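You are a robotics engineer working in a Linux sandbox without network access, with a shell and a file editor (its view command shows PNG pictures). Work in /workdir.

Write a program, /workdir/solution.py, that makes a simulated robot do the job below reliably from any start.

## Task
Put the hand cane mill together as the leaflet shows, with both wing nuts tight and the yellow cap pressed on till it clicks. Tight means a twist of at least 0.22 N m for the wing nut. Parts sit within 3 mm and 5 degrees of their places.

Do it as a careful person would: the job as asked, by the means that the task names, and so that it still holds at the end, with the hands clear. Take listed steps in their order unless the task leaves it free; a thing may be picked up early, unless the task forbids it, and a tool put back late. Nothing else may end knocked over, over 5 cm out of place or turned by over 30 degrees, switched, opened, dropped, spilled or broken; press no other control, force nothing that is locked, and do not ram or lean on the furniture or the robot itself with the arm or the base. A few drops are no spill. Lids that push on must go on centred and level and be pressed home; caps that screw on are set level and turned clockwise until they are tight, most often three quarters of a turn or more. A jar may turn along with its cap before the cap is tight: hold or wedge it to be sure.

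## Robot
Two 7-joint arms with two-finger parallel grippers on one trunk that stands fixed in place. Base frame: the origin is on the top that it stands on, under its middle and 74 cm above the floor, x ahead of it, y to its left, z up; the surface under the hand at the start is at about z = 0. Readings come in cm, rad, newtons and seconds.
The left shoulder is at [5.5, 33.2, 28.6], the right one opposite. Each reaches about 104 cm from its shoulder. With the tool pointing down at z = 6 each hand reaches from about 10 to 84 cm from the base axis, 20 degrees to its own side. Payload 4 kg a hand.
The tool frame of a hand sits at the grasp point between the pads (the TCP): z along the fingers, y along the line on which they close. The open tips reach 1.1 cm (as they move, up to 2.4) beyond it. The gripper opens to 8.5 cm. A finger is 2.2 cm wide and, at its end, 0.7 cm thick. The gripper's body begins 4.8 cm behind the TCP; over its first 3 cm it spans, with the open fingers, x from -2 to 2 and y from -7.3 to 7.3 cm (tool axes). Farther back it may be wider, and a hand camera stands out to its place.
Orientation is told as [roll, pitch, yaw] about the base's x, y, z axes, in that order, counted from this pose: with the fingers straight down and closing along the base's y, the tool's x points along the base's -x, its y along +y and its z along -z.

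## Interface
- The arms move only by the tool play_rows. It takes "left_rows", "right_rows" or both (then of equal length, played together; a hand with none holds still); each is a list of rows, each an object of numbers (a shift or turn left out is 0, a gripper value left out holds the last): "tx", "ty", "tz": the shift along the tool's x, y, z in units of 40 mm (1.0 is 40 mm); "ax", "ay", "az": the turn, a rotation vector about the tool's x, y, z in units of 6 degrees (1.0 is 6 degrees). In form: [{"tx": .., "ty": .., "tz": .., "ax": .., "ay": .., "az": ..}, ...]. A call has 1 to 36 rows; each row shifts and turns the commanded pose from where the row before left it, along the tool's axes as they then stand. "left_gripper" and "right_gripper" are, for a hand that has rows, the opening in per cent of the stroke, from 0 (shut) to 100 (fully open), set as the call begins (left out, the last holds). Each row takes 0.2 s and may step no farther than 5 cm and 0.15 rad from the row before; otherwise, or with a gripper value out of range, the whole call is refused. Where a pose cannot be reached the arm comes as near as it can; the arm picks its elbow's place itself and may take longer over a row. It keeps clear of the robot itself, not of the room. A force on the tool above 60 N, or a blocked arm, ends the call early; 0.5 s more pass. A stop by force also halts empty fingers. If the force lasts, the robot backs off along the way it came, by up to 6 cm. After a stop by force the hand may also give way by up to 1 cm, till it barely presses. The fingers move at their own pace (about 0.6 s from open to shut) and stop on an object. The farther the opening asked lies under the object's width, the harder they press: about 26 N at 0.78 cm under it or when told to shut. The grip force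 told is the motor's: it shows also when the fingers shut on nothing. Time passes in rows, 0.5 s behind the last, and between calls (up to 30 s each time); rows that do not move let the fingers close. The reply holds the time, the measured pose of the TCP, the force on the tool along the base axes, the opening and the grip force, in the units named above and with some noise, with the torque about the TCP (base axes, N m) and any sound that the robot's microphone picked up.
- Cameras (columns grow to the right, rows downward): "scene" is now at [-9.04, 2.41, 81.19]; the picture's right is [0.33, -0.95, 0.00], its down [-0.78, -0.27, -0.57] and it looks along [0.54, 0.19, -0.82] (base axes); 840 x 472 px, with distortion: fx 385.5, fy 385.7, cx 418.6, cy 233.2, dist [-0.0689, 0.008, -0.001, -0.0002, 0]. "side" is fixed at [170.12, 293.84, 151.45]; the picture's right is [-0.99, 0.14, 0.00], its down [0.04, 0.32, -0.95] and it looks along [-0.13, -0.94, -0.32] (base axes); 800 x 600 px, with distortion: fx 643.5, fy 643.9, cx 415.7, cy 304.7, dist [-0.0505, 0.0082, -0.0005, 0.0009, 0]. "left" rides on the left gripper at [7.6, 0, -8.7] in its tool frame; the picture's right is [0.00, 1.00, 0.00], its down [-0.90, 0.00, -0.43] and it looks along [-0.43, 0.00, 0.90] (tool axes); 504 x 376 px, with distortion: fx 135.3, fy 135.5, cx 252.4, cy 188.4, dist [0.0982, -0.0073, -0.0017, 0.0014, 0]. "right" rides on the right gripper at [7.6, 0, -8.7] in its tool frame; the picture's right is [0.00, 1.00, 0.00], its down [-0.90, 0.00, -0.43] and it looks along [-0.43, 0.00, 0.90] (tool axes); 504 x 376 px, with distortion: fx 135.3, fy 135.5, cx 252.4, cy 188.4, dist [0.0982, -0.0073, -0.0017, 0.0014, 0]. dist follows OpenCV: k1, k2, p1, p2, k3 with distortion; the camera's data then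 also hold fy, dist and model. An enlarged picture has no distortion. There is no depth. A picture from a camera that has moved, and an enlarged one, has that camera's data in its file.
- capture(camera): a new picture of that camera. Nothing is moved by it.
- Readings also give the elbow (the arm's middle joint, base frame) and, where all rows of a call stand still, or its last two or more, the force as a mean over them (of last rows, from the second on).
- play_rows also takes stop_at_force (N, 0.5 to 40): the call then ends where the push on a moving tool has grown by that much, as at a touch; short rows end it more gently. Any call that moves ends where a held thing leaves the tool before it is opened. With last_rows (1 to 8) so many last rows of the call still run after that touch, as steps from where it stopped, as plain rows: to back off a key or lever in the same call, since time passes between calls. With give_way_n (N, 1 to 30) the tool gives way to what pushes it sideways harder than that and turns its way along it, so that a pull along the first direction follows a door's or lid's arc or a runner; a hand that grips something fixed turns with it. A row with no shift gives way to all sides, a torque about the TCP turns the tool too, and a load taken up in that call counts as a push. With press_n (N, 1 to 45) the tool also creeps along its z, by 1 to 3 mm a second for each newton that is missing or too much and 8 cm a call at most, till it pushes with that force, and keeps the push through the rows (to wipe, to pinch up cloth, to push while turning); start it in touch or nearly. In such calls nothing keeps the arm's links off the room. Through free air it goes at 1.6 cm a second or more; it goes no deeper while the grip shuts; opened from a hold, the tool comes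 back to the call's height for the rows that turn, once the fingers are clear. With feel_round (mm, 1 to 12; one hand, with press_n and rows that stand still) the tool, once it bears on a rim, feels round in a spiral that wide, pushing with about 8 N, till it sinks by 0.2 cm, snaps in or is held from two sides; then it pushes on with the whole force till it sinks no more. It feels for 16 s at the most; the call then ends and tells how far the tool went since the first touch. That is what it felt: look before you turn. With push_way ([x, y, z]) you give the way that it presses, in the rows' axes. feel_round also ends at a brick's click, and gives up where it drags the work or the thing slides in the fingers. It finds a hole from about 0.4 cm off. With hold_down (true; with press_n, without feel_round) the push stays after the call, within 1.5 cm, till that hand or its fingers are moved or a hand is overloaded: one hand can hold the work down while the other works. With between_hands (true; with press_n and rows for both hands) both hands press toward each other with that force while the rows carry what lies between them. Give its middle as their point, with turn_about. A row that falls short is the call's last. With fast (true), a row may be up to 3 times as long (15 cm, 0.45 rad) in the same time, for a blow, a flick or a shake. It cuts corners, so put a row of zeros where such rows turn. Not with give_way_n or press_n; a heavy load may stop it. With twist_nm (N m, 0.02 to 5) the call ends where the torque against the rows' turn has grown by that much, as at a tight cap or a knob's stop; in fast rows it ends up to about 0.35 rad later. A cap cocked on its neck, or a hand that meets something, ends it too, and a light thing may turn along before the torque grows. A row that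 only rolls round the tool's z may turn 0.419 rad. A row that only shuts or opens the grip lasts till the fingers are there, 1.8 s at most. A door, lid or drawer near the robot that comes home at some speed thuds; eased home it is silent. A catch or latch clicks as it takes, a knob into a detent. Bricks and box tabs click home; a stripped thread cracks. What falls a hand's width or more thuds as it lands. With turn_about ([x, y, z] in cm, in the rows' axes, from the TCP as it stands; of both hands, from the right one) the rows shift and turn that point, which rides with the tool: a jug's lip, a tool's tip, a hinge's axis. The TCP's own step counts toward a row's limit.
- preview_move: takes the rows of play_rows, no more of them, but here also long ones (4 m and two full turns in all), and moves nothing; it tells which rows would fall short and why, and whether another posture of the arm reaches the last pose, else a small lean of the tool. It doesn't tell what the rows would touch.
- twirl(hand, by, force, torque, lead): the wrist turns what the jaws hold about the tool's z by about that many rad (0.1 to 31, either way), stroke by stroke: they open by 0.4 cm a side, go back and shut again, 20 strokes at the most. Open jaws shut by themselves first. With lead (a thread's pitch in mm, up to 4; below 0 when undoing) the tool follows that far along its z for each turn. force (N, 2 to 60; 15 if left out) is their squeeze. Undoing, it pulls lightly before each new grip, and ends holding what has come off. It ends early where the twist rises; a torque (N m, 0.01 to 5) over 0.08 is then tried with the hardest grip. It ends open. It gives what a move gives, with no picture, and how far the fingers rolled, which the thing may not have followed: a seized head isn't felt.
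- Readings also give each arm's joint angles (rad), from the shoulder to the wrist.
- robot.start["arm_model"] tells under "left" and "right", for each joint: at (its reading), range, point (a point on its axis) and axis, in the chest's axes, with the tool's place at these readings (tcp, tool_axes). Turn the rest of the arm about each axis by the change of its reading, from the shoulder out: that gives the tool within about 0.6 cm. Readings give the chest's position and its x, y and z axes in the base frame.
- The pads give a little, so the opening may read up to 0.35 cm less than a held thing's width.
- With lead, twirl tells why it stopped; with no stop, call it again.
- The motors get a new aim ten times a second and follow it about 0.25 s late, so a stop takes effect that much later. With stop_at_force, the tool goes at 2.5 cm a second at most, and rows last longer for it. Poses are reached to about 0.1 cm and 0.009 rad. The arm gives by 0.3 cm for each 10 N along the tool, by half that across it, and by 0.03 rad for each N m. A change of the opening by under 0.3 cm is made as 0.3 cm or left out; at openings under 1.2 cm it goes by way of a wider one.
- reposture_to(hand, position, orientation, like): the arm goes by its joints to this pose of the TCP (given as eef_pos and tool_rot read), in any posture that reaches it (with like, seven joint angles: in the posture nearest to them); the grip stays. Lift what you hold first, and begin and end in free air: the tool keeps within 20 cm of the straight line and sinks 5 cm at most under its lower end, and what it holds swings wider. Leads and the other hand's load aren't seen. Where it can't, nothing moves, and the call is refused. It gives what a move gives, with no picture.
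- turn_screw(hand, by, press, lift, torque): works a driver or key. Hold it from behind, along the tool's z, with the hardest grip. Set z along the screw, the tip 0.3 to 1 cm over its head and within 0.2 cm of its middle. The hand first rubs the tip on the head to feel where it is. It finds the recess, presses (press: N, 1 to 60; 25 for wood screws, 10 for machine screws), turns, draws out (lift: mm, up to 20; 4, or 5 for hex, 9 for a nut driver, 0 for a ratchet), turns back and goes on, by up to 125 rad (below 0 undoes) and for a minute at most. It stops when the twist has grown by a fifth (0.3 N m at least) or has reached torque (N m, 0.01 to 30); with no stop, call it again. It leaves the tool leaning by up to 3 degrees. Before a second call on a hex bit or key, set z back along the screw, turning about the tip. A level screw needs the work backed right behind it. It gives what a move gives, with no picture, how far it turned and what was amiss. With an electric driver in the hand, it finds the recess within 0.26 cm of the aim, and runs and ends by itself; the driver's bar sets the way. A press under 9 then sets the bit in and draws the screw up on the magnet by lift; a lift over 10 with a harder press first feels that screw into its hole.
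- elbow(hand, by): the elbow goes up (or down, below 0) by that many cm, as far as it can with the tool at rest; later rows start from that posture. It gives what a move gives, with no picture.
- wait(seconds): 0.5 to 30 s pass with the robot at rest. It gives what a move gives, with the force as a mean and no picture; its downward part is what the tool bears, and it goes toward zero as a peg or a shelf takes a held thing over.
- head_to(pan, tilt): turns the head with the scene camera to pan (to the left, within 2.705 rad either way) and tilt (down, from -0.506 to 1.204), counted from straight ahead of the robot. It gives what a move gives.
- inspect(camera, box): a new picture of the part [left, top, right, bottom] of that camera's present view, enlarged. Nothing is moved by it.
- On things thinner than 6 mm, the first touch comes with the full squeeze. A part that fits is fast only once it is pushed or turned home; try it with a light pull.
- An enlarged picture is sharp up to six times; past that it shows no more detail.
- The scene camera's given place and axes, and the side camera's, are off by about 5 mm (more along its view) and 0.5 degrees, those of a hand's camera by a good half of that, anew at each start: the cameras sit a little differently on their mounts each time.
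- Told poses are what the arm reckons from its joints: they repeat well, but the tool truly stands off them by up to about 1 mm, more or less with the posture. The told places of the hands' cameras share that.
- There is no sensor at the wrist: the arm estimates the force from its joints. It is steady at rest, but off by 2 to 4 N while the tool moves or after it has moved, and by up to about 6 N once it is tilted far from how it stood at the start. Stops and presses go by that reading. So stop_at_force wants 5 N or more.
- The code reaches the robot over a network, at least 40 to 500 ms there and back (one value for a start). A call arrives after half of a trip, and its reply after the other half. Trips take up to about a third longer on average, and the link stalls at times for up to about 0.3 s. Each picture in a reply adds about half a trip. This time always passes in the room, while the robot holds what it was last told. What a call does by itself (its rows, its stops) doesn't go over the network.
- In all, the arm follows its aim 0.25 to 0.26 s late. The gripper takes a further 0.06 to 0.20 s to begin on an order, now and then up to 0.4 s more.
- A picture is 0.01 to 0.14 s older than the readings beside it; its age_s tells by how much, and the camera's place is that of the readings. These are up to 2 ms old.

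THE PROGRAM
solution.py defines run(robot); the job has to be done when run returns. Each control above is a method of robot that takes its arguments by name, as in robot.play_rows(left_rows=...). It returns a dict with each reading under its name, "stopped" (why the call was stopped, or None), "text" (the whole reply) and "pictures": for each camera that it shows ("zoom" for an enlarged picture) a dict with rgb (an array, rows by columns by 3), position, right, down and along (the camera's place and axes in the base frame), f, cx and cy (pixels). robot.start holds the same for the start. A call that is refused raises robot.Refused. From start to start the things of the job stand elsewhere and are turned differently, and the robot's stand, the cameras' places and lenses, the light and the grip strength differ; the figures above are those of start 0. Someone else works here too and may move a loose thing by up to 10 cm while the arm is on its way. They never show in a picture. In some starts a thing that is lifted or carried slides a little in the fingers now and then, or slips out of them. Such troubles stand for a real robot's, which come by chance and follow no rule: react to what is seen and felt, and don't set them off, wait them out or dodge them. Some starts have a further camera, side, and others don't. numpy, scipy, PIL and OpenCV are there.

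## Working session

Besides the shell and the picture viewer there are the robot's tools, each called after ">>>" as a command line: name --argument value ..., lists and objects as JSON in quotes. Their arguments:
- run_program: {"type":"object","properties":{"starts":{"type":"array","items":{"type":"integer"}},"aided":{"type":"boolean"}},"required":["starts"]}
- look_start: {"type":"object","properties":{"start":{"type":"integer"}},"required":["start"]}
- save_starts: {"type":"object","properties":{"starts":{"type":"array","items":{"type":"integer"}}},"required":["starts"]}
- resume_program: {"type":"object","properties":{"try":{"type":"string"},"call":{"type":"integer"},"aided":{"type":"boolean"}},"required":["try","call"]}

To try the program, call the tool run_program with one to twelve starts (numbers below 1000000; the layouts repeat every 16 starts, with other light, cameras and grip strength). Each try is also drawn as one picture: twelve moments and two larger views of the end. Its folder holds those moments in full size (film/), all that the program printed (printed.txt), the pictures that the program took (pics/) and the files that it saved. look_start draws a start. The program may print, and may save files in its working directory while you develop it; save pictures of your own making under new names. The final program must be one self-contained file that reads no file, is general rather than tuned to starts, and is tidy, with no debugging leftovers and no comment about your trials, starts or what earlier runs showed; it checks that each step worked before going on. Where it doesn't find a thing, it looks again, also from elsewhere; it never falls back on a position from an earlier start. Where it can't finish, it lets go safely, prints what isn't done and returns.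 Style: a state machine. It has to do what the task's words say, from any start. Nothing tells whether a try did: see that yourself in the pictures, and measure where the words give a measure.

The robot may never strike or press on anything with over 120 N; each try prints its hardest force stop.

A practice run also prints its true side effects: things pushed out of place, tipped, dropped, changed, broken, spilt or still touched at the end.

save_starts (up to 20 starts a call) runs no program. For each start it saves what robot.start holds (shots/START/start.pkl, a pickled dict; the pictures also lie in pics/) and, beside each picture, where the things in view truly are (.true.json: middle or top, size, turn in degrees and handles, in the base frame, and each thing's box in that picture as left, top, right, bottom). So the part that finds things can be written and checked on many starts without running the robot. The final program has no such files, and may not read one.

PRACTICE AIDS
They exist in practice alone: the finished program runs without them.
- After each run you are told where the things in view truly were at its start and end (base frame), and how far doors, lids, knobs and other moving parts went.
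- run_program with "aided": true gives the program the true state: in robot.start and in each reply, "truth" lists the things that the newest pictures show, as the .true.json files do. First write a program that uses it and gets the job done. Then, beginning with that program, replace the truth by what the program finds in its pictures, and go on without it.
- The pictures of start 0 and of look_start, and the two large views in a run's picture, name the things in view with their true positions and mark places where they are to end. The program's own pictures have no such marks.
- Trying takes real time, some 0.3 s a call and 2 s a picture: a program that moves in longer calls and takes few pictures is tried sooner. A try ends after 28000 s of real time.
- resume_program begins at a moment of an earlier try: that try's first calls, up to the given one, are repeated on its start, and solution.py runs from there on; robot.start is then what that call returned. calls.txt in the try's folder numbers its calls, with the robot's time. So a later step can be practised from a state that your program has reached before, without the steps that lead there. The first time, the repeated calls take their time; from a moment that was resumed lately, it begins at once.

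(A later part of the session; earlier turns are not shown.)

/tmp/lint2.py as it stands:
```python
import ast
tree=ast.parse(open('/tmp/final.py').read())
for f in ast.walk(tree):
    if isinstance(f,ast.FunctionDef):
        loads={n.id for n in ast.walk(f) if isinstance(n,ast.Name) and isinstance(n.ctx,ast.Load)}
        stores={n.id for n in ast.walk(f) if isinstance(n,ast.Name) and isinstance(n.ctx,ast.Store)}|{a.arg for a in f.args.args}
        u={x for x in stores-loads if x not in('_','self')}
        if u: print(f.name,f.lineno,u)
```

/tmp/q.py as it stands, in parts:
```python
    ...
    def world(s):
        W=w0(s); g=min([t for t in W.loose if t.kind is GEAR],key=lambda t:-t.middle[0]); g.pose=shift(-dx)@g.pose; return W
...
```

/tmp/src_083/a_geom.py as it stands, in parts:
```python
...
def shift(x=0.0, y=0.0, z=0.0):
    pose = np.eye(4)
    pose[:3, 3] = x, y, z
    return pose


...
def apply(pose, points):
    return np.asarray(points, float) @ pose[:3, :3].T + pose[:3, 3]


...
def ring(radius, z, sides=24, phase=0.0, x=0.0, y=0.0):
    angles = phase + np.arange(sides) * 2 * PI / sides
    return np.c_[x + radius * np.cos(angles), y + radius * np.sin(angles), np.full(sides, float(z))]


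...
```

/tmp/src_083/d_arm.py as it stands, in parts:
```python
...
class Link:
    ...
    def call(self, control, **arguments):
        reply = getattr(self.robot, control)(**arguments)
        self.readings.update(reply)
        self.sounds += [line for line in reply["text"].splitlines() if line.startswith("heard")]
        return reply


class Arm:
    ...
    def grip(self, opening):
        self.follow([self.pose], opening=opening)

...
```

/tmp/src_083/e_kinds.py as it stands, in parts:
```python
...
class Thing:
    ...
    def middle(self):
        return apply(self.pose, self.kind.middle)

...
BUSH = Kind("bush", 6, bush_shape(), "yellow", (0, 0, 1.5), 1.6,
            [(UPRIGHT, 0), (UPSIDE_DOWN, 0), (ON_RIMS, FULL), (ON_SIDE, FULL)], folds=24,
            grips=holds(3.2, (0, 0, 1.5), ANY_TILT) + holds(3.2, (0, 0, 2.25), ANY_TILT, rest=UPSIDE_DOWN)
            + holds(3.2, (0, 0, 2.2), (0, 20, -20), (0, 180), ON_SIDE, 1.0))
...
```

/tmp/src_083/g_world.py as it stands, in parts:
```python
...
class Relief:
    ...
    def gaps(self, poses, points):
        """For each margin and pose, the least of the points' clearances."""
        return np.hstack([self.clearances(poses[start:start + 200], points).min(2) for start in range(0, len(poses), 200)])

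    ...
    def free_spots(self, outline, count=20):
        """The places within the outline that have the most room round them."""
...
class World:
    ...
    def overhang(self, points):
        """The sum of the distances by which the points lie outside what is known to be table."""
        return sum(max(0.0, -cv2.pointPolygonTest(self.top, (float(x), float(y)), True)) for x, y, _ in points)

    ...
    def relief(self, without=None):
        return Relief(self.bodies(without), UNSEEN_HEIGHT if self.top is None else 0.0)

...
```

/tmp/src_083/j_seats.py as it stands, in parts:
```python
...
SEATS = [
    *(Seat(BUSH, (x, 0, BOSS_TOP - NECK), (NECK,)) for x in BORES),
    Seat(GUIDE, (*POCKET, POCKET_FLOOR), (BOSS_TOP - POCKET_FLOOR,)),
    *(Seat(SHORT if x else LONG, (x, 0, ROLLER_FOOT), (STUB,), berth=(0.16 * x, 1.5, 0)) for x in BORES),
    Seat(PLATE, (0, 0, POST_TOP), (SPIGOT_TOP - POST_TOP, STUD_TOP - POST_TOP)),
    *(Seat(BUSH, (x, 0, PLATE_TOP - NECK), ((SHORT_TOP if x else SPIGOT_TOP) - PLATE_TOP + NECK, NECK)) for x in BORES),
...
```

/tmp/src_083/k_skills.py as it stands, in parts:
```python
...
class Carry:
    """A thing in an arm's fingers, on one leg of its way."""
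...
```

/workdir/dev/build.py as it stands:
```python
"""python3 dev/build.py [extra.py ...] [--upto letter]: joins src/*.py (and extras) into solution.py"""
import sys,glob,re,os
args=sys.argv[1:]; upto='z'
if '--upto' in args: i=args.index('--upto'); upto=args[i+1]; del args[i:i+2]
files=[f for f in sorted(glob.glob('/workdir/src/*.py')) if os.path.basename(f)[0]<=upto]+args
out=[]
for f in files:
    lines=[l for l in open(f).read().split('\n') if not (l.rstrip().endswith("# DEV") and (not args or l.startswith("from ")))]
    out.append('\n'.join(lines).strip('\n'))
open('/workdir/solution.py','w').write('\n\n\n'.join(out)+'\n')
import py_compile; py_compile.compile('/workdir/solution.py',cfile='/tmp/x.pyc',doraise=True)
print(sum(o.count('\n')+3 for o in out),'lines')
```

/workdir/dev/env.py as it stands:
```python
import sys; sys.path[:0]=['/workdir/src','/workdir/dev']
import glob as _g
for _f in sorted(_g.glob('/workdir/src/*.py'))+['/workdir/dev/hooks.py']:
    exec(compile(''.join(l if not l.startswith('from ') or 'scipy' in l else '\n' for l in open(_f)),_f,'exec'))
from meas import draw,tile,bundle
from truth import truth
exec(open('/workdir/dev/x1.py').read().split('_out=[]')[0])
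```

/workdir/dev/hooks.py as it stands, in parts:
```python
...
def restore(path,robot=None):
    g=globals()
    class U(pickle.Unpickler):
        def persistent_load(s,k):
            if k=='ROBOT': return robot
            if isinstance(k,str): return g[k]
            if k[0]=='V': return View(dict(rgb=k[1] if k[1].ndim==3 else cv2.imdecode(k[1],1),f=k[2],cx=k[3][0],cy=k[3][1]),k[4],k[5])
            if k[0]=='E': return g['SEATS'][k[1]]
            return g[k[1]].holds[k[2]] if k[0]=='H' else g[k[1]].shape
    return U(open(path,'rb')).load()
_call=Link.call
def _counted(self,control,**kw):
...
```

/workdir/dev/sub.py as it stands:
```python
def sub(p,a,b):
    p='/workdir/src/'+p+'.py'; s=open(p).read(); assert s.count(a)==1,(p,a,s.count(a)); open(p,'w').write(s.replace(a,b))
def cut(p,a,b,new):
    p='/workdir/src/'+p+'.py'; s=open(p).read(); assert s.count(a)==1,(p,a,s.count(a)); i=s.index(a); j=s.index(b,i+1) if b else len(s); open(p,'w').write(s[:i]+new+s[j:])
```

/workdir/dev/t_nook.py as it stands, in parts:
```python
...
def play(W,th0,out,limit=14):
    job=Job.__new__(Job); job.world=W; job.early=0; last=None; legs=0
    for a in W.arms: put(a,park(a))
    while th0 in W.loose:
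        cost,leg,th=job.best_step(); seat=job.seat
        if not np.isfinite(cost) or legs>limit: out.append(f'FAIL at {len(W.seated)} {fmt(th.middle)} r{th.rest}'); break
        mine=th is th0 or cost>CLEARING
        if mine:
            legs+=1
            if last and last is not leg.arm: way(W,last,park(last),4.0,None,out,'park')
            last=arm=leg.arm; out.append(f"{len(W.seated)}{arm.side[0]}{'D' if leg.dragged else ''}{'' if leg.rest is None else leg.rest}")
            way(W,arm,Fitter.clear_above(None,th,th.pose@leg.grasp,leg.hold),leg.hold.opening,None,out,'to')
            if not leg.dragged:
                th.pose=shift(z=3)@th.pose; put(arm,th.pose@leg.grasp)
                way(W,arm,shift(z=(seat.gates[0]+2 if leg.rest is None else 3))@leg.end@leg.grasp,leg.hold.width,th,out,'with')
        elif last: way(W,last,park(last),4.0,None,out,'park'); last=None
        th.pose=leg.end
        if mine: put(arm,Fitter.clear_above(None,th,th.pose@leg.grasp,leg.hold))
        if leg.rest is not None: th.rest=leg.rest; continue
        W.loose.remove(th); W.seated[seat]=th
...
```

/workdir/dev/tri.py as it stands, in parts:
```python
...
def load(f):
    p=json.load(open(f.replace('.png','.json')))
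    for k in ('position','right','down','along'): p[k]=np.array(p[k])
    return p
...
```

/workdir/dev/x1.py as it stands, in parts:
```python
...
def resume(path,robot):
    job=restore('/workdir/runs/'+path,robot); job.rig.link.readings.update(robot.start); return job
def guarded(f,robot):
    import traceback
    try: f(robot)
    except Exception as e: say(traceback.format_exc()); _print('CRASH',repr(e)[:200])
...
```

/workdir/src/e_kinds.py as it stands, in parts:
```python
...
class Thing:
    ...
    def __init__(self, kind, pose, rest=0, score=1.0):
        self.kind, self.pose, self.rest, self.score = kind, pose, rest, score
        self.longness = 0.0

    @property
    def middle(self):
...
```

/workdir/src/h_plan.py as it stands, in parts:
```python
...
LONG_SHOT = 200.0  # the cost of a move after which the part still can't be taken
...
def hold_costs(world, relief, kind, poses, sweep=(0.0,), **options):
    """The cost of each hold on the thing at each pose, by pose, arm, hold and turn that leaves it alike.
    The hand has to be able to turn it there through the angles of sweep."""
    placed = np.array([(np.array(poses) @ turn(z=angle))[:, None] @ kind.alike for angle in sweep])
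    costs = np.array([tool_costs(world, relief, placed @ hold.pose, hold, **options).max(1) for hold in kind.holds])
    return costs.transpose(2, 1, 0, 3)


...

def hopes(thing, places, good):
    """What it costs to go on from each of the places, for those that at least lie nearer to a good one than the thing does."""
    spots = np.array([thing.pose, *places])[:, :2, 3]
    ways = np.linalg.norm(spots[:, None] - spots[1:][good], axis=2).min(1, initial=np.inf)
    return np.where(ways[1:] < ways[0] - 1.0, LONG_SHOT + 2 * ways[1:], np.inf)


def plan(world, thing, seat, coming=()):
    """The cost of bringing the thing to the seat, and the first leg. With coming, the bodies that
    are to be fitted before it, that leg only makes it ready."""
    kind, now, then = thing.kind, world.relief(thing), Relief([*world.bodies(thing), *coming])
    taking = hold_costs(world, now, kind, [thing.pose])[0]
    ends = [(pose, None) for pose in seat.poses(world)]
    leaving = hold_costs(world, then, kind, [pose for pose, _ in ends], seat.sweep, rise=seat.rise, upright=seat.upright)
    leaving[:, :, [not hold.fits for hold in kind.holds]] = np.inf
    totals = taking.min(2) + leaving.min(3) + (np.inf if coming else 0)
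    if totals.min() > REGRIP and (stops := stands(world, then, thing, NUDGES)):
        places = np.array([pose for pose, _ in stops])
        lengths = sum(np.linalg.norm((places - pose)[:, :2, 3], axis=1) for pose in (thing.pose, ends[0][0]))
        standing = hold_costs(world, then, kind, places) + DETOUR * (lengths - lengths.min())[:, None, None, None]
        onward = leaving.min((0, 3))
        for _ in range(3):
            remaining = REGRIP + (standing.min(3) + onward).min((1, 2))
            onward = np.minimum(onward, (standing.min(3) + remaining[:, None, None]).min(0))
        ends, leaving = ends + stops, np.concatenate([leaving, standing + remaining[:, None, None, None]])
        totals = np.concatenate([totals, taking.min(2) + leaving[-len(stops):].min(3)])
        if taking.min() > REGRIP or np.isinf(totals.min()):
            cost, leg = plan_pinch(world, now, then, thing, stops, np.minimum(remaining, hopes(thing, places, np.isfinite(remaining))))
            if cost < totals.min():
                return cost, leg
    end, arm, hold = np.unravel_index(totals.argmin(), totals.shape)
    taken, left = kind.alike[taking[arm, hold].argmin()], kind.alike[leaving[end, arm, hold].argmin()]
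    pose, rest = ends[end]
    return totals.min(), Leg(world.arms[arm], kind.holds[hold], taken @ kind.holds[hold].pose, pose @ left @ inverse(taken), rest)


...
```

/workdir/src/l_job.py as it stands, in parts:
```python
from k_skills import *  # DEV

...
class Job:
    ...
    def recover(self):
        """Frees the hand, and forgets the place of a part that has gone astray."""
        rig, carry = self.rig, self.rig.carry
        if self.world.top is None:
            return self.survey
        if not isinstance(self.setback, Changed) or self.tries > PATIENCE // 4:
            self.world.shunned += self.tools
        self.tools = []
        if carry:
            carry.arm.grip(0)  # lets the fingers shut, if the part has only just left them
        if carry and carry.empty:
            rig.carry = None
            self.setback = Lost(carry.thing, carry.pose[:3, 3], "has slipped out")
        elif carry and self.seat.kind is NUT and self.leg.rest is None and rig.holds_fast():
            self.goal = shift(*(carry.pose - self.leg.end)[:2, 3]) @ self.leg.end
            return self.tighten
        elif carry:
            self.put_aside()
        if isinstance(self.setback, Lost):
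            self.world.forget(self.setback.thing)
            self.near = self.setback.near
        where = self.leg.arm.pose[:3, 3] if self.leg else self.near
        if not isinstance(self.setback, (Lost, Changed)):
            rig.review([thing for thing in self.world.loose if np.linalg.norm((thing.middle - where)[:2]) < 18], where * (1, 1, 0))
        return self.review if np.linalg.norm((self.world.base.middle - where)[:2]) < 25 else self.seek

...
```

```bash
cd /workdir && python3 - <<'EOF'
exec(open('/workdir/dev/sub.py').read())
sub('h_plan','''def hopes(thing, places, good):
    """What it costs to go on from each of the places, for those that at least lie nearer to a good one than the thing does."""
    spots = np.array([thing.pose, *places])[:, :2, 3]
    ways = np.linalg.norm(spots[:, None] - spots[1:][good], axis=2).min(1, initial=np.inf)
''','''def hopes(world, relief, thing, places):
    """The cost of going on from those of the places that bring the thing nearer to a spot where it could be taken as it lies."""
    free = np.array([shift(*spot - thing.middle[:2]) @ thing.pose for spot in relief.free_spots(world.top)])
    good = free[np.isfinite(hold_costs(world, relief, thing.kind, free)).any((1, 2, 3))]
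    ways = np.linalg.norm((np.array([thing.pose, *places])[:, None] - good)[..., :2, 3], axis=2).min(1, initial=np.inf)
''')
sub('h_plan','''hopes(thing, places, np.isfinite(remaining))''','''hopes(world, then, thing, places)''')
EOF
(timeout 500 python3 dev/t_nook.py "[8,24,34,43,48,49,61,70,74,83,90]" near > /tmp/n4.txt &) ;  timeout 400 python3 dev/t_nook.py "[208,209,227,265,275,286,327]"; sleep 20; cat /tmp/n4.txt
```

```text
208 L14 s17 cap r2 [21.3 32.3] 17lD2 17l2 17l0 17l 6s
209 L11 s5 short r1 [8.5 18.6] 5rD1 5rD1 FAIL at 6 [9.9 12.3 2.6] r1 20s
227 L6 s8 bush r1 [12.3 12.9] 8lD1 8lD1 8lD1 10r1 10r3 10l 14s
265 L11 s5 short r1 [10.3 8.9] FAIL at 6 [10.3 8.9 2.6] r1 11s
275 L3 s16 crank r2 [25.8 45.5] 16lD2 16l2 16r0 16l 12s
286 L11 s5 short r1 [4.9 15.9] 5lD1 5l1 6l0 6l 10s
327 L6 s11 wing  r2 [.81 23.5] 11lD2 11lD2 11lD2 11lD2 12l1 12l0 12l 25s
8 L6 s12 wing  r0 [10.0 22.7] 12lD0 12lD0 FAIL at 12 [9.2 25.6 1.2] r0 8s
24 L6 s5 short r1 [2.3 16.8] 5l0 5lD1 FAIL at 6 [10.1 12.3 2.6] r1 16s
34 L7 s12 wing  r0 [22.5 36.6] 12lD0 12l0 12l 8s
43 L6 s0 bush r2 [8.6 25.3] FAIL at 10 [8.6 25.3 1.5] r2 46s
48 L6 s8 bush r2 [12.8 6.4] 8lD0 FAIL at 10 [12.8 6.4 1.5] r2 25s
49 L6 s9 bush r2 [11.7 17.9] FAIL at 10 [11.7 17.9 1.5] r2 7s
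61 L6 s6 short r1 [10.7 15.8] FAIL at 6 [10.7 15.8 2.6] r1 4s
```

```bash
cd /workdir && python3 - <<'EOF'
exec(open('/workdir/dev/sub.py').read())
sub('h_plan','''    free = np.array([shift(*spot - thing.middle[:2]) @ thing.pose for spot in relief.free_spots(world.top)])
    good = free[np.isfinite(hold_costs(world, relief, thing.kind, free)).any((1, 2, 3))]
''','''    spots = np.array([shift(*way) @ thing.pose for length in (4, 7, 10, 14, 20) for way in ring(length, 0, 18)])
    free = (relief.gaps(spots, thing.kind.cloud)[0] > -0.1) & [not world.overhang([apply(spot, thing.kind.middle)]) for spot in spots]
    good = spots[free & np.isfinite(hold_costs(world, relief, thing.kind, spots)).any((1, 2, 3))]
''')
EOF
(timeout 500 python3 dev/t_nook.py "[8,24,34,43,48,49,61]" near > /tmp/n4.txt &) ;  timeout 400 python3 dev/t_nook.py "[208,209,227,265,275,286,327]"; python3 dev/t_nook.py "[70,74,83,90]" near; cat /tmp/n4.txt
```

```text
208 L14 s17 cap r2 [21.3 32.3] 17lD2 17l2 17l0 17l 9s
209 L11 s5 short r1 [8.5 18.6] FAIL at 6 [8.5 18.6 2.6] r1 28s
227 L6 s8 bush r1 [12.3 12.9] 8lD1 8r1 10r3 10l 14s
265 L11 s5 short r1 [10.3 8.9] FAIL at 6 [10.3 8.9 2.6] r1 11s
275 L3 s16 crank r2 [25.8 45.5] 16lD2 16l2 16r0 16l 12s
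286 L11 s5 short r1 [4.9 15.9] FAIL at 6 [4.9 15.9 2.6] r1 17s
327 L6 s11 wing  r2 [.81 23.5] FAIL at 12 [.81 23.5 1.2] r2 20s
70 L6 s5 short r1 [8.6 -8.3] FAIL at 6 [8.6 -8.3 2.6] r1 13s
74 L3 s16 crank r1 [19.8 39.4] 16lD1 16lD1 16l0 16l 11s
83 L11 s5 short r1 [4.6 18.0] FAIL at 6 [4.6 18.0 2.6] r1 15s
90 L11 s6 short r1 [8.7 20.2] FAIL at 6 [8.7 20.2 2.6] r1 3s
8 L6 s12 wing  r0 [10.0 22.7] 12lD0 FAIL at 12 [10.0 17.2 1.2] r0 10s
24 L6 s5 short r1 [2.3 16.8] 5l0 FAIL at 6 [2.3 16.8 2.6] r1 23s
34 L7 s12 wing  r0 [22.5 36.6] 12lD0 12l0 12l 11s
43 L6 s0 bush r2 [8.6 25.3] FAIL at 10 [8.6 25.3 1.5] r2 44s
48 L6 s8 bush r2 [12.8 6.4] 8lD0 10lD2 10r2 10l 24s
49 L6 s9 bush r2 [11.7 17.9] FAIL at 10 [11.7 17.9 1.5] r2 7s
61 L6 s6 short r1 [10.7 15.8] FAIL at 6 [10.7 15.8 2.6] r1 4s
74 L3 s16 crank r1 [19.8 39.4] 16lD1 16lD1 16l0 16l 15s
83 L11 s5 short r1 [4.6 18.0] 5lD1 5rD1 5r1 6r0 6l 20s
90 L11 s6 short r1 [8.7 20.2] 6lD1 6lD1 FAIL at 6 [8.7 13.1 2.6] r1 13s
```

```bash
cd /workdir && python3 - <<'EOF'
exec(open('/workdir/dev/sub.py').read())
s=open('src/h_plan.py').read()
a=s.index('def hopes('); b=s.index('def plan(world')
s=s[:a]+'''def long_shots(thing, places, remaining):
    """What it costs to go on from each place by further drags: less near a good place, and too much where the thing has lain."""
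    spots = places[:, None, :2, 3]
    to_good = np.linalg.norm(spots - places[np.isfinite(remaining), :2, 3], axis=2).min(1, initial=np.inf)
    to_former = np.linalg.norm(spots - np.array([thing.pose, *thing.trail])[:, :2, 3], axis=2).min(1)
    return np.where(to_former > 2.5, LONG_SHOT + 2 * to_good, np.inf)


'''+s[b:]
open('src/h_plan.py','w').write(s)
sub('h_plan','''hopes(world, then, thing, places)''','''long_shots(thing, places, remaining)''')
sub('e_kinds','''        self.longness = 0.0
''','''        self.longness = 0.0
        self.trail = []  # the poses from which it has been taken
''')
sub('k_skills','''        arm.grip(0)
        self.carry = Carry(thing, leg)
''','''        arm.grip(0)
        thing.trail.append(thing.pose)
        self.carry = Carry(thing, leg)
''')
s=open('dev/hooks.py').read()
s=s.replace("    return U(open(path,'rb')).load()","    return U(open(path,'rb')).load()\nThing.__setstate__=lambda t,d:t.__dict__.update({'trail':[],**d})")
open('dev/hooks.py','w').write(s)
s=open('dev/t_nook.py').read()
s=s.replace("        mine=th is th0","        th.trail.append(th.pose); mine=th is th0")
open('dev/t_nook.py','w').write(s)
EOF
(timeout 550 python3 dev/t_nook.py "[8,24,34,43,48,49,61,70,74]" near > /tmp/n5.txt &) ;  timeout 400 python3 dev/t_nook.py "[208,209,227,265,275,286,327]"; timeout 170 python3 dev/t_nook.py "[83,90]" near; cat /tmp/n5.txt
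```

```text
208 L14 s17 cap r2 [21.3 32.3] 17lD2 17l2 17l0 17l 6s
209 L11 s5 short r1 [8.5 18.6] 5rD1 5rD1 5lD1 5rD1 5r1 6r0 6l 19s
227 L6 s8 bush r1 [12.3 12.9] 8lD1 8lD1 10r1 10r3 10l 11s
265 L11 s5 short r1 [10.3 8.9] 5rD1 5lD1 5rD1 5rD1 5l1 5r0 5l 13s
275 L3 s16 crank r2 [25.8 45.5] 16lD2 16l2 16r0 16l 11s
286 L11 s5 short r1 [4.9 15.9] 5lD1 5l1 6l0 6l 9s
327 L6 s11 wing  r2 [.81 23.5] 11lD2 11rD2 11rD2 11rD2 11rD2 11rD2 11rD2 NOWAY to [1.3 .70 1.8 .46 .82 -2.3]>[1.3 .69 1.8 .49 .78 -.65] 11rD2 NOWAY to [1.4 .68 1.9 .51 .75 -.62]>[1.3 .78 1.7 .51 .99 -1.6] 11rD2 11rD2 12rD2 12lD2 12lD2 12lD2 12lD2 FAIL at 12 [3.7 25.2 1.2] r2 54s
83 L11 s5 short r1 [4.6 18.0] 5rD1 5lD1 5rD1 5lD1 FAIL at 6 [6.1 20.6 2.6] r1 22s
90 L11 s6 short r1 [8.7 20.2] 6lD1 6rD1 6rD1 6rD1 FAIL at 6 [8.4 14.8 2.6] r1 12s
8 L6 s12 wing  r0 [10.0 22.7] 12lD0 FAIL at 12 [10.0 17.2 1.2] r0 6s
24 L6 s5 short r1 [2.3 16.8] 5l0 5lD1 5lD1 5lD1 5rD1 5rD1 5rD1 5rD1 5rD1 5rD1 6rD1 6lD1 6rD1 FAIL at 6 [4.6 15.3 2.6] r1 36s
34 L7 s12 wing  r0 [22.5 36.6] 12lD0 12l0 12l 7s
43 L6 s0 bush r2 [8.6 25.3] 0lD2 0l2 10l 12s
48 L6 s8 bush r2 [12.8 6.4] 8lD0 8r0 8lD2 8r2 8l 15s
49 L6 s9 bush r2 [11.7 17.9] FAIL at 10 [11.7 17.9 1.5] r2 7s
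61 L6 s6 short r1 [10.7 15.8] 6rD1 6rD1 6rD1 6l1 6l0 6l 12s
70 L6 s5 short r1 [8.6 -8.3] 5lD1 5lD1 FAIL at 6 [7.1 -13.9 2.6] r1 13s
74 L3 s16 crank r1 [19.8 39.4] 16lD1 16lD1 16l0 16l 9s
```

```bash
cd /workdir && cat > dev/x150.py <<'EOF'
def run(robot):
    def f(robot):
        job=resume('083_start150/job301.pkl',robot); job.rig.link.call('wait',seconds=0.5); W=job.world
        job.faults=Setback,robot.Refused,ValueError
        for a in W.arms: a.parked=False
        for t in W.loose:
            if t.kind is BUSH: t.pose,t.rest=shift(8.0,20.3)@BUSH.rests[1][0],1
        del SEATS[11:]
        job.run(job.choose)
    guarded(f,robot)
EOF
python3 dev/build.py dev/hooks.py dev/x1.py dev/x150.py; (timeout 1500 python3 dev/t_plan.py 0 1 2 3 4 5 6 7 8 9 10 11 12 13 14 15 > /tmp/p_new3.txt 2>&1 &)
```

```text
2348 lines
```

>>> resume_program --try "082_start150" --call 300

```text
start 150: the program ran to its end; ended at 764 s after 5 calls; force stops 0; side effects: none; picture: runs/084_start150/film.png
truly, at the start (base frame, cm): flanged bush middle [26.7, 2.0, 1.3], turned -22.0 degrees; flanged bush middle [10.1, 14.0, 1.3], turned -170.0 degrees; flanged bush middle [31.7, -7.2, 1.3], turned -145.0 degrees; flanged bush middle [31.5, -15.6, 1.3], turned 44.0 degrees; flanged bush middle [40.1, -4.6, 1.3], turned -161.0 degrees; flanged bush middle [25.2, -11.1, 1.3], turned -140.0 degrees; short-shaft roller middle [5.9, -19.9, 7.7], turned -90.0 degrees; gear middle [27.6, 44.9, 1.2], turned -73.0 degrees; long-shaft roller middle [34.4, 3.3, 9.4], turned -119.0 degrees; gear middle [41.1, 52.2, 1.2], turned -157.0 degrees; short-shaft roller middle [22.1, -26.2, 7.7], turned -106.0 degrees; gear middle [16.0, 48.9, 1.2], turned -100.0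 degrees; bearing plate middle [33.8, 23.0, 0.7], turned 91.0 degrees; crank middle [9.7, 57.2, 3.9], turned 180.0 degrees; cane guide middle [17.1, 75.9, 4.5], turned 58.0 degrees; wing nut middle [30.6, 79.4, 0.7], turned 5.0 degrees
truly, at the end (base frame, cm): 
Not fitted: bush
```

```bash
cd /workdir; cut -c1-220 runs/084_start150/log.txt | uniq -c | head -50; cat /tmp/p_new3.txt | wc -l;  diff <(cut -d' ' -f1,3- /tmp/p_new.txt) <(cut -d' ' -f1,3- /tmp/p_new3.txt) | cut -c1-200 | grep '>'
```

```text
     33 ! Setback: max() iterable argument is empty
      1 ! Not fitted: bush
16
```

```bash
cd /workdir && python3 - <<'EOF'
s=open('dev/x150.py').read()
s=s.replace("        del SEATS[11:]\n","        c=job.choose; job.choose=lambda: job.finish if len(W.seated)>10 else c()\n")
open('dev/x150.py','w').write(s)
EOF
python3 dev/build.py dev/hooks.py dev/x1.py dev/x150.py
```

```text
2348 lines
```

>>> resume_program --try "082_start150" --call 300

```text
start 150: the program ran to its end; ended at 754 s after 1 calls; force stops 0; side effects: none; picture: runs/085_start150/film.png
truly, at the start (base frame, cm): flanged bush middle [26.7, 2.0, 1.3], turned -22.0 degrees; flanged bush middle [10.1, 14.0, 1.3], turned -170.0 degrees; flanged bush middle [31.7, -7.2, 1.3], turned -145.0 degrees; flanged bush middle [31.5, -15.6, 1.3], turned 44.0 degrees; flanged bush middle [40.1, -4.6, 1.3], turned -161.0 degrees; flanged bush middle [25.2, -11.1, 1.3], turned -140.0 degrees; short-shaft roller middle [5.9, -19.9, 7.7], turned -90.0 degrees; gear middle [27.6, 44.9, 1.2], turned -73.0 degrees; long-shaft roller middle [34.4, 3.3, 9.4], turned -119.0 degrees; gear middle [41.1, 52.2, 1.2], turned -157.0 degrees; short-shaft roller middle [22.1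, -26.2, 7.7], turned -106.0 degrees; gear middle [16.0, 48.9, 1.2], turned -100.0 degrees; bearing plate middle [33.8, 23.0, 0.7], turned 91.0 degrees; crank middle [9.7, 57.2, 3.9], turned 180.0 degrees; cane guide middle [17.1, 75.9, 4.5], turned 58.0 degrees; wing nut middle [30.6, 79.4, 0.7], turned 5.0 degrees
truly, at the end (base frame, cm): 
CRASH AttributeError("Can't get local object 'run.<locals>.f.<locals>.<lambda>'")
```

```bash
cd /workdir && python3 - <<'EOF'
s=open('dev/x150.py').read()
s=s.replace("        c=job.choose; job.choose=lambda: job.finish if len(W.seated)>10 else c()\n","        c=Job.choose; Job.choose=lambda job: job.finish if len(W.seated)>10 else c(job)\n")
open('dev/x150.py','w').write(s)
EOF
python3 dev/build.py dev/hooks.py dev/x1.py dev/x150.py
```

```text
2348 lines
```

>>> resume_program --try "082_start150" --call 300

```text
start 150: the program ran to its end; ended at 897 s after 57 calls; force stops 0; side effects: none; picture: runs/086_start150/film.png
truly, at the start (base frame, cm): flanged bush middle [26.7, 2.0, 1.3], turned -22.0 degrees; flanged bush middle [10.1, 14.0, 1.3], turned -170.0 degrees; flanged bush middle [31.7, -7.2, 1.3], turned -145.0 degrees; flanged bush middle [31.5, -15.6, 1.3], turned 44.0 degrees; flanged bush middle [40.1, -4.6, 1.3], turned -161.0 degrees; flanged bush middle [25.2, -11.1, 1.3], turned -140.0 degrees; short-shaft roller middle [5.9, -19.9, 7.7], turned -90.0 degrees; gear middle [27.6, 44.9, 1.2], turned -73.0 degrees; long-shaft roller middle [34.4, 3.3, 9.4], turned -119.0 degrees; gear middle [41.1, 52.2, 1.2], turned -157.0 degrees; short-shaft roller middle [22.1, -26.2, 7.7], turned -106.0 degrees; gear middle [16.0, 48.9, 1.2], turned -100.0 degrees; bearing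 plate middle [33.8, 23.0, 0.7], turned 91.0 degrees; crank middle [9.7, 57.2, 3.9], turned 180.0 degrees; cane guide middle [17.1, 75.9, 4.5], turned 58.0 degrees; wing nut middle [30.6, 79.4, 0.7], turned 5.0 degrees
truly, at the end (base frame, cm): flanged bush middle [19.9, 19.4, 15.6], turned -83.0 degrees; flanged bush middle [19.9, 30.5, 15.6], turned 173.0 degrees; flanged bush middle [19.9, 24.9, 15.6], turned 111.0 degrees; short-shaft roller middle [19.9, 30.6, 11.5], turned -110.0 degrees; gear middle [27.6, 44.9, 1.2], turned -73.0 degrees; long-shaft roller middle [19.9, 24.9, 13.2], turned -58.0 degrees; gear middle [41.1, 52.2, 1.2], turned -157.0 degrees; short-shaft roller middle [20.0, 19.3, 11.5], turned 150.0 degrees; gear middle [16.0, 48.9, 1.2], turned -100.0 degrees; bearing plate middle [19.9, 24.9, 14.9], turned 90.0 degrees; crank middle [9.7, 57.2, 3.9], turned 180.0 degrees; cane guide middle [24.5, 22.2, 7.7], turned -90.0 degrees; wing nut middle [30.6, 79.4, 0.7], turned 5.0 degrees; wing nut middle [32.4, 55.9, 0.7], turned 124.0 degrees; shaft cap middle [32.9, 70.6, 1.1], turned 105.0 degrees
Not fitted: wing nut, wing nut, gear, gear, gear, crank, cap
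```

```bash
cd /workdir && cut -c1-200 runs/086_start150/log.txt | head -50; python3 dev/build.py && cp solution.py /tmp/final.py; python3 /tmp/lint2.py; python3 /tmp/lint.py | grep -v "unused local"; awk '{ if (length>140) print FILENAME": "FNR": "length }' solution.py; cp solution.py dev/final_087.py; rm -rf /tmp/src_087; cp -r src /tmp/src_087; diff dev/final_082.py solution.py
```

```text
302 CHOOSE 10 bush 17.11 ('bush', '[8.0 20.3 1.0]', 'left', False, 40, 1, 1) 754.10
307 sight 0.83 [-1.2 -.13 .00 .00 -.00 -.00]
308 down [.03 .02 -.03 .12 .21 .08]
311 check 0.81 [-.00 -.04 -.04 -.15 .11 -.75] 3.16 0.10
314 check 0.81 [-.00 .00 -.01 -.03 -.28 .01] 3.16 3.30
315 line 1 [.02 .01 .06 -.17 .39 -.07]
316 lower 0.06
319 sight 0.81 [-.02 .04 .00 .00 -.00 .00]
319 CHOOSE 10 bush 8.78 ('bush', '[36.6 20.2 1.0]', 'right', False, 55, 1, 3) 803.40
324 sight 0.90 [.05 -.10 .00 -.00 -.00 .00]
325 down [-.01 -.01 -.06 .00 .24 -.38]
328 check 0.82 [-.03 -.01 .05 .19 .14 .40] 3.13 -2.20
331 check 0.84 [-.00 .00 .00 .01 -.23 .06] 3.13 -0.20
332 line 1 [-.00 -.04 -.06 -.11 -.13 -.31]
333 lower -0.01
336 sight 0.81 [.26 -.02 .00 .00 .00 -.85]
336 CHOOSE 10 bush 3.33 ('bush', '[33.9 -2.0 1.6]', 'left', False, 50, 3, None) 845.50
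341 sight 0.84 [.02 -.01 .00 -.00 -.00 .55]
342 down [-.03 .05 -.05 .33 -.26 -.13]
345 check 0.87 [-.11 -.04 .17 -.04 -.63 .17] 2.96 0.10
348 check 0.91 [-.01 .00 .02 .13 .02 .30] 2.96 2.70
348 aim 0.66 [-.16 .05 .01 .00 .00 .53]
349 line 1 [.03 -.02 -.03 -.12 .20 -.18]
350 lower 2.31
351 check 0.87 [-.01 -.00 .01 -.01 -.14 -.14] 2.96 3.90
351 aim 0.84 [-.12 -.02 .02 .00 -.00 .77]
352 line 1 [-.01 -.01 -.03 .07 .40 -.34]
353 lower -0.03
356 sits 0.91 [.05 .12 .02 -.04 .13 3.6]
! Not fitted: wing nut, wing nut, gear, gear, gear, crank, cap
2237 lines
undefined set()
unused globals {'run'}
unread attrs set()
triple blanks []
622a623
>         short_of_mast = self.sign * (azimuth - heading(-self.shoulder))
626c627
<         return postures, np.minimum.reduce([within, off_mast / 20, off_shoulder / 8, self.off_fence(azimuth, lean) / 8])
---
>         return postures, np.minimum.reduce([within, short_of_mast, off_mast / 20, off_shoulder / 8, self.off_fence(azimuth, lean) / 8])
822a824
>         self.trail = []  # the poses from which it has been taken
1248a1251,1252
> RAKE_SPOTS = np.array([np.zeros(3), *ring(0.7, 0, 6)])  # about the middle of a part's top
> LONG_SHOT = 200.0  # the cost of a move after which the part still can't be taken
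1326c1330
< def rakes(thing):
---
> def rakes(world, relief, thing):
1330,1331c1334,1342
<     return [Hold(inverse(thing.pose) @ hold.pose, 0.0, RAKING + 2 * np.linalg.norm(aside), fits=False)
<             for aside in (np.zeros(3), *ring(0.7, 0, 6)) for hold in holds(0.0, top + aside, (0, 40, -40), range(0, 360, 30))]
---
>     found = []
>     for hold, sideways in itertools.product(holds(0.0, top, (*STEEP, 55, -55), roll=1.0), (0.0, -0.35, 0.35, -0.7, 0.7)):
>         leaning = moved(hold.pose, (0, 0, 0, sideways, 0, 0), shift(*top + UP))
>         tools = np.array([shift(*aside) @ moved(leaning, (0, 0, 0, 0, 0, yaw), shift(*top))
>                           for aside in RAKE_SPOTS for yaw in np.arange(24) * PI / 12])
>         costs = RAKING + 6 * abs(sideways) + 2 * np.linalg.norm(RAKE_SPOTS, axis=1).repeat(24)
>         usable = np.isfinite(tool_costs(world, relief, tools, hold)).any(0)
>         found += [Hold(inverse(thing.pose) @ tool, 0.0, cost, roll=1.0, fits=False) for tool, cost in zip(tools[usable], costs[usable])]
>     return found
1343c1354
<     found = [(tool_costs(world, now, thing.pose[None] @ hold.pose, hold), hold) for hold in pinches(thing) + rakes(thing)]
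---
>     found = [(tool_costs(world, now, thing.pose[None] @ hold.pose, hold), hold) for hold in pinches(thing) + rakes(world, now, thing)]
1361a1373,1380
> def long_shots(thing, places, remaining):
>     """What it costs to go on from each place by further drags: less near a good place, and too much where the thing has lain."""
>     spots = places[:, None, :2, 3]
>     to_good = np.linalg.norm(spots - places[np.isfinite(remaining), :2, 3], axis=2).min(1, initial=np.inf)
>     to_former = np.linalg.norm(spots - np.array([thing.pose, *thing.trail])[:, :2, 3], axis=2).min(1)
>     return np.where(to_former > 2.5, LONG_SHOT + 2 * to_good, np.inf)
> 
> 
1382c1401
<             cost, leg = plan_pinch(world, now, then, thing, stops, remaining)
---
>             cost, leg = plan_pinch(world, now, then, thing, stops, np.minimum(remaining, long_shots(thing, places, remaining)))
1416c1435,1436
<     gaps = {other: np.linalg.norm(cloud - other.corners[:, :2], axis=2).min() for other in world.loose if other is not thing}
---
>     on_table = [other for other in world.loose if other is not thing and other.corners[:, 2].min() < 0.4]
>     gaps = {other: np.linalg.norm(cloud - other.corners[:, :2], axis=2).min() for other in on_table}
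1770a1791
>         thing.trail.append(thing.pose)
2066c2087
<         room, neighbours = crowd_round(self.world, thing) if np.isinf(cost) else (None, ())
---
>         room, neighbours = crowd_round(self.world, thing) if cost > LONG_SHOT else (None, ())
2069c2090
<             if np.isfinite(clearing):
---
>             if clearing < LONG_SHOT:
```

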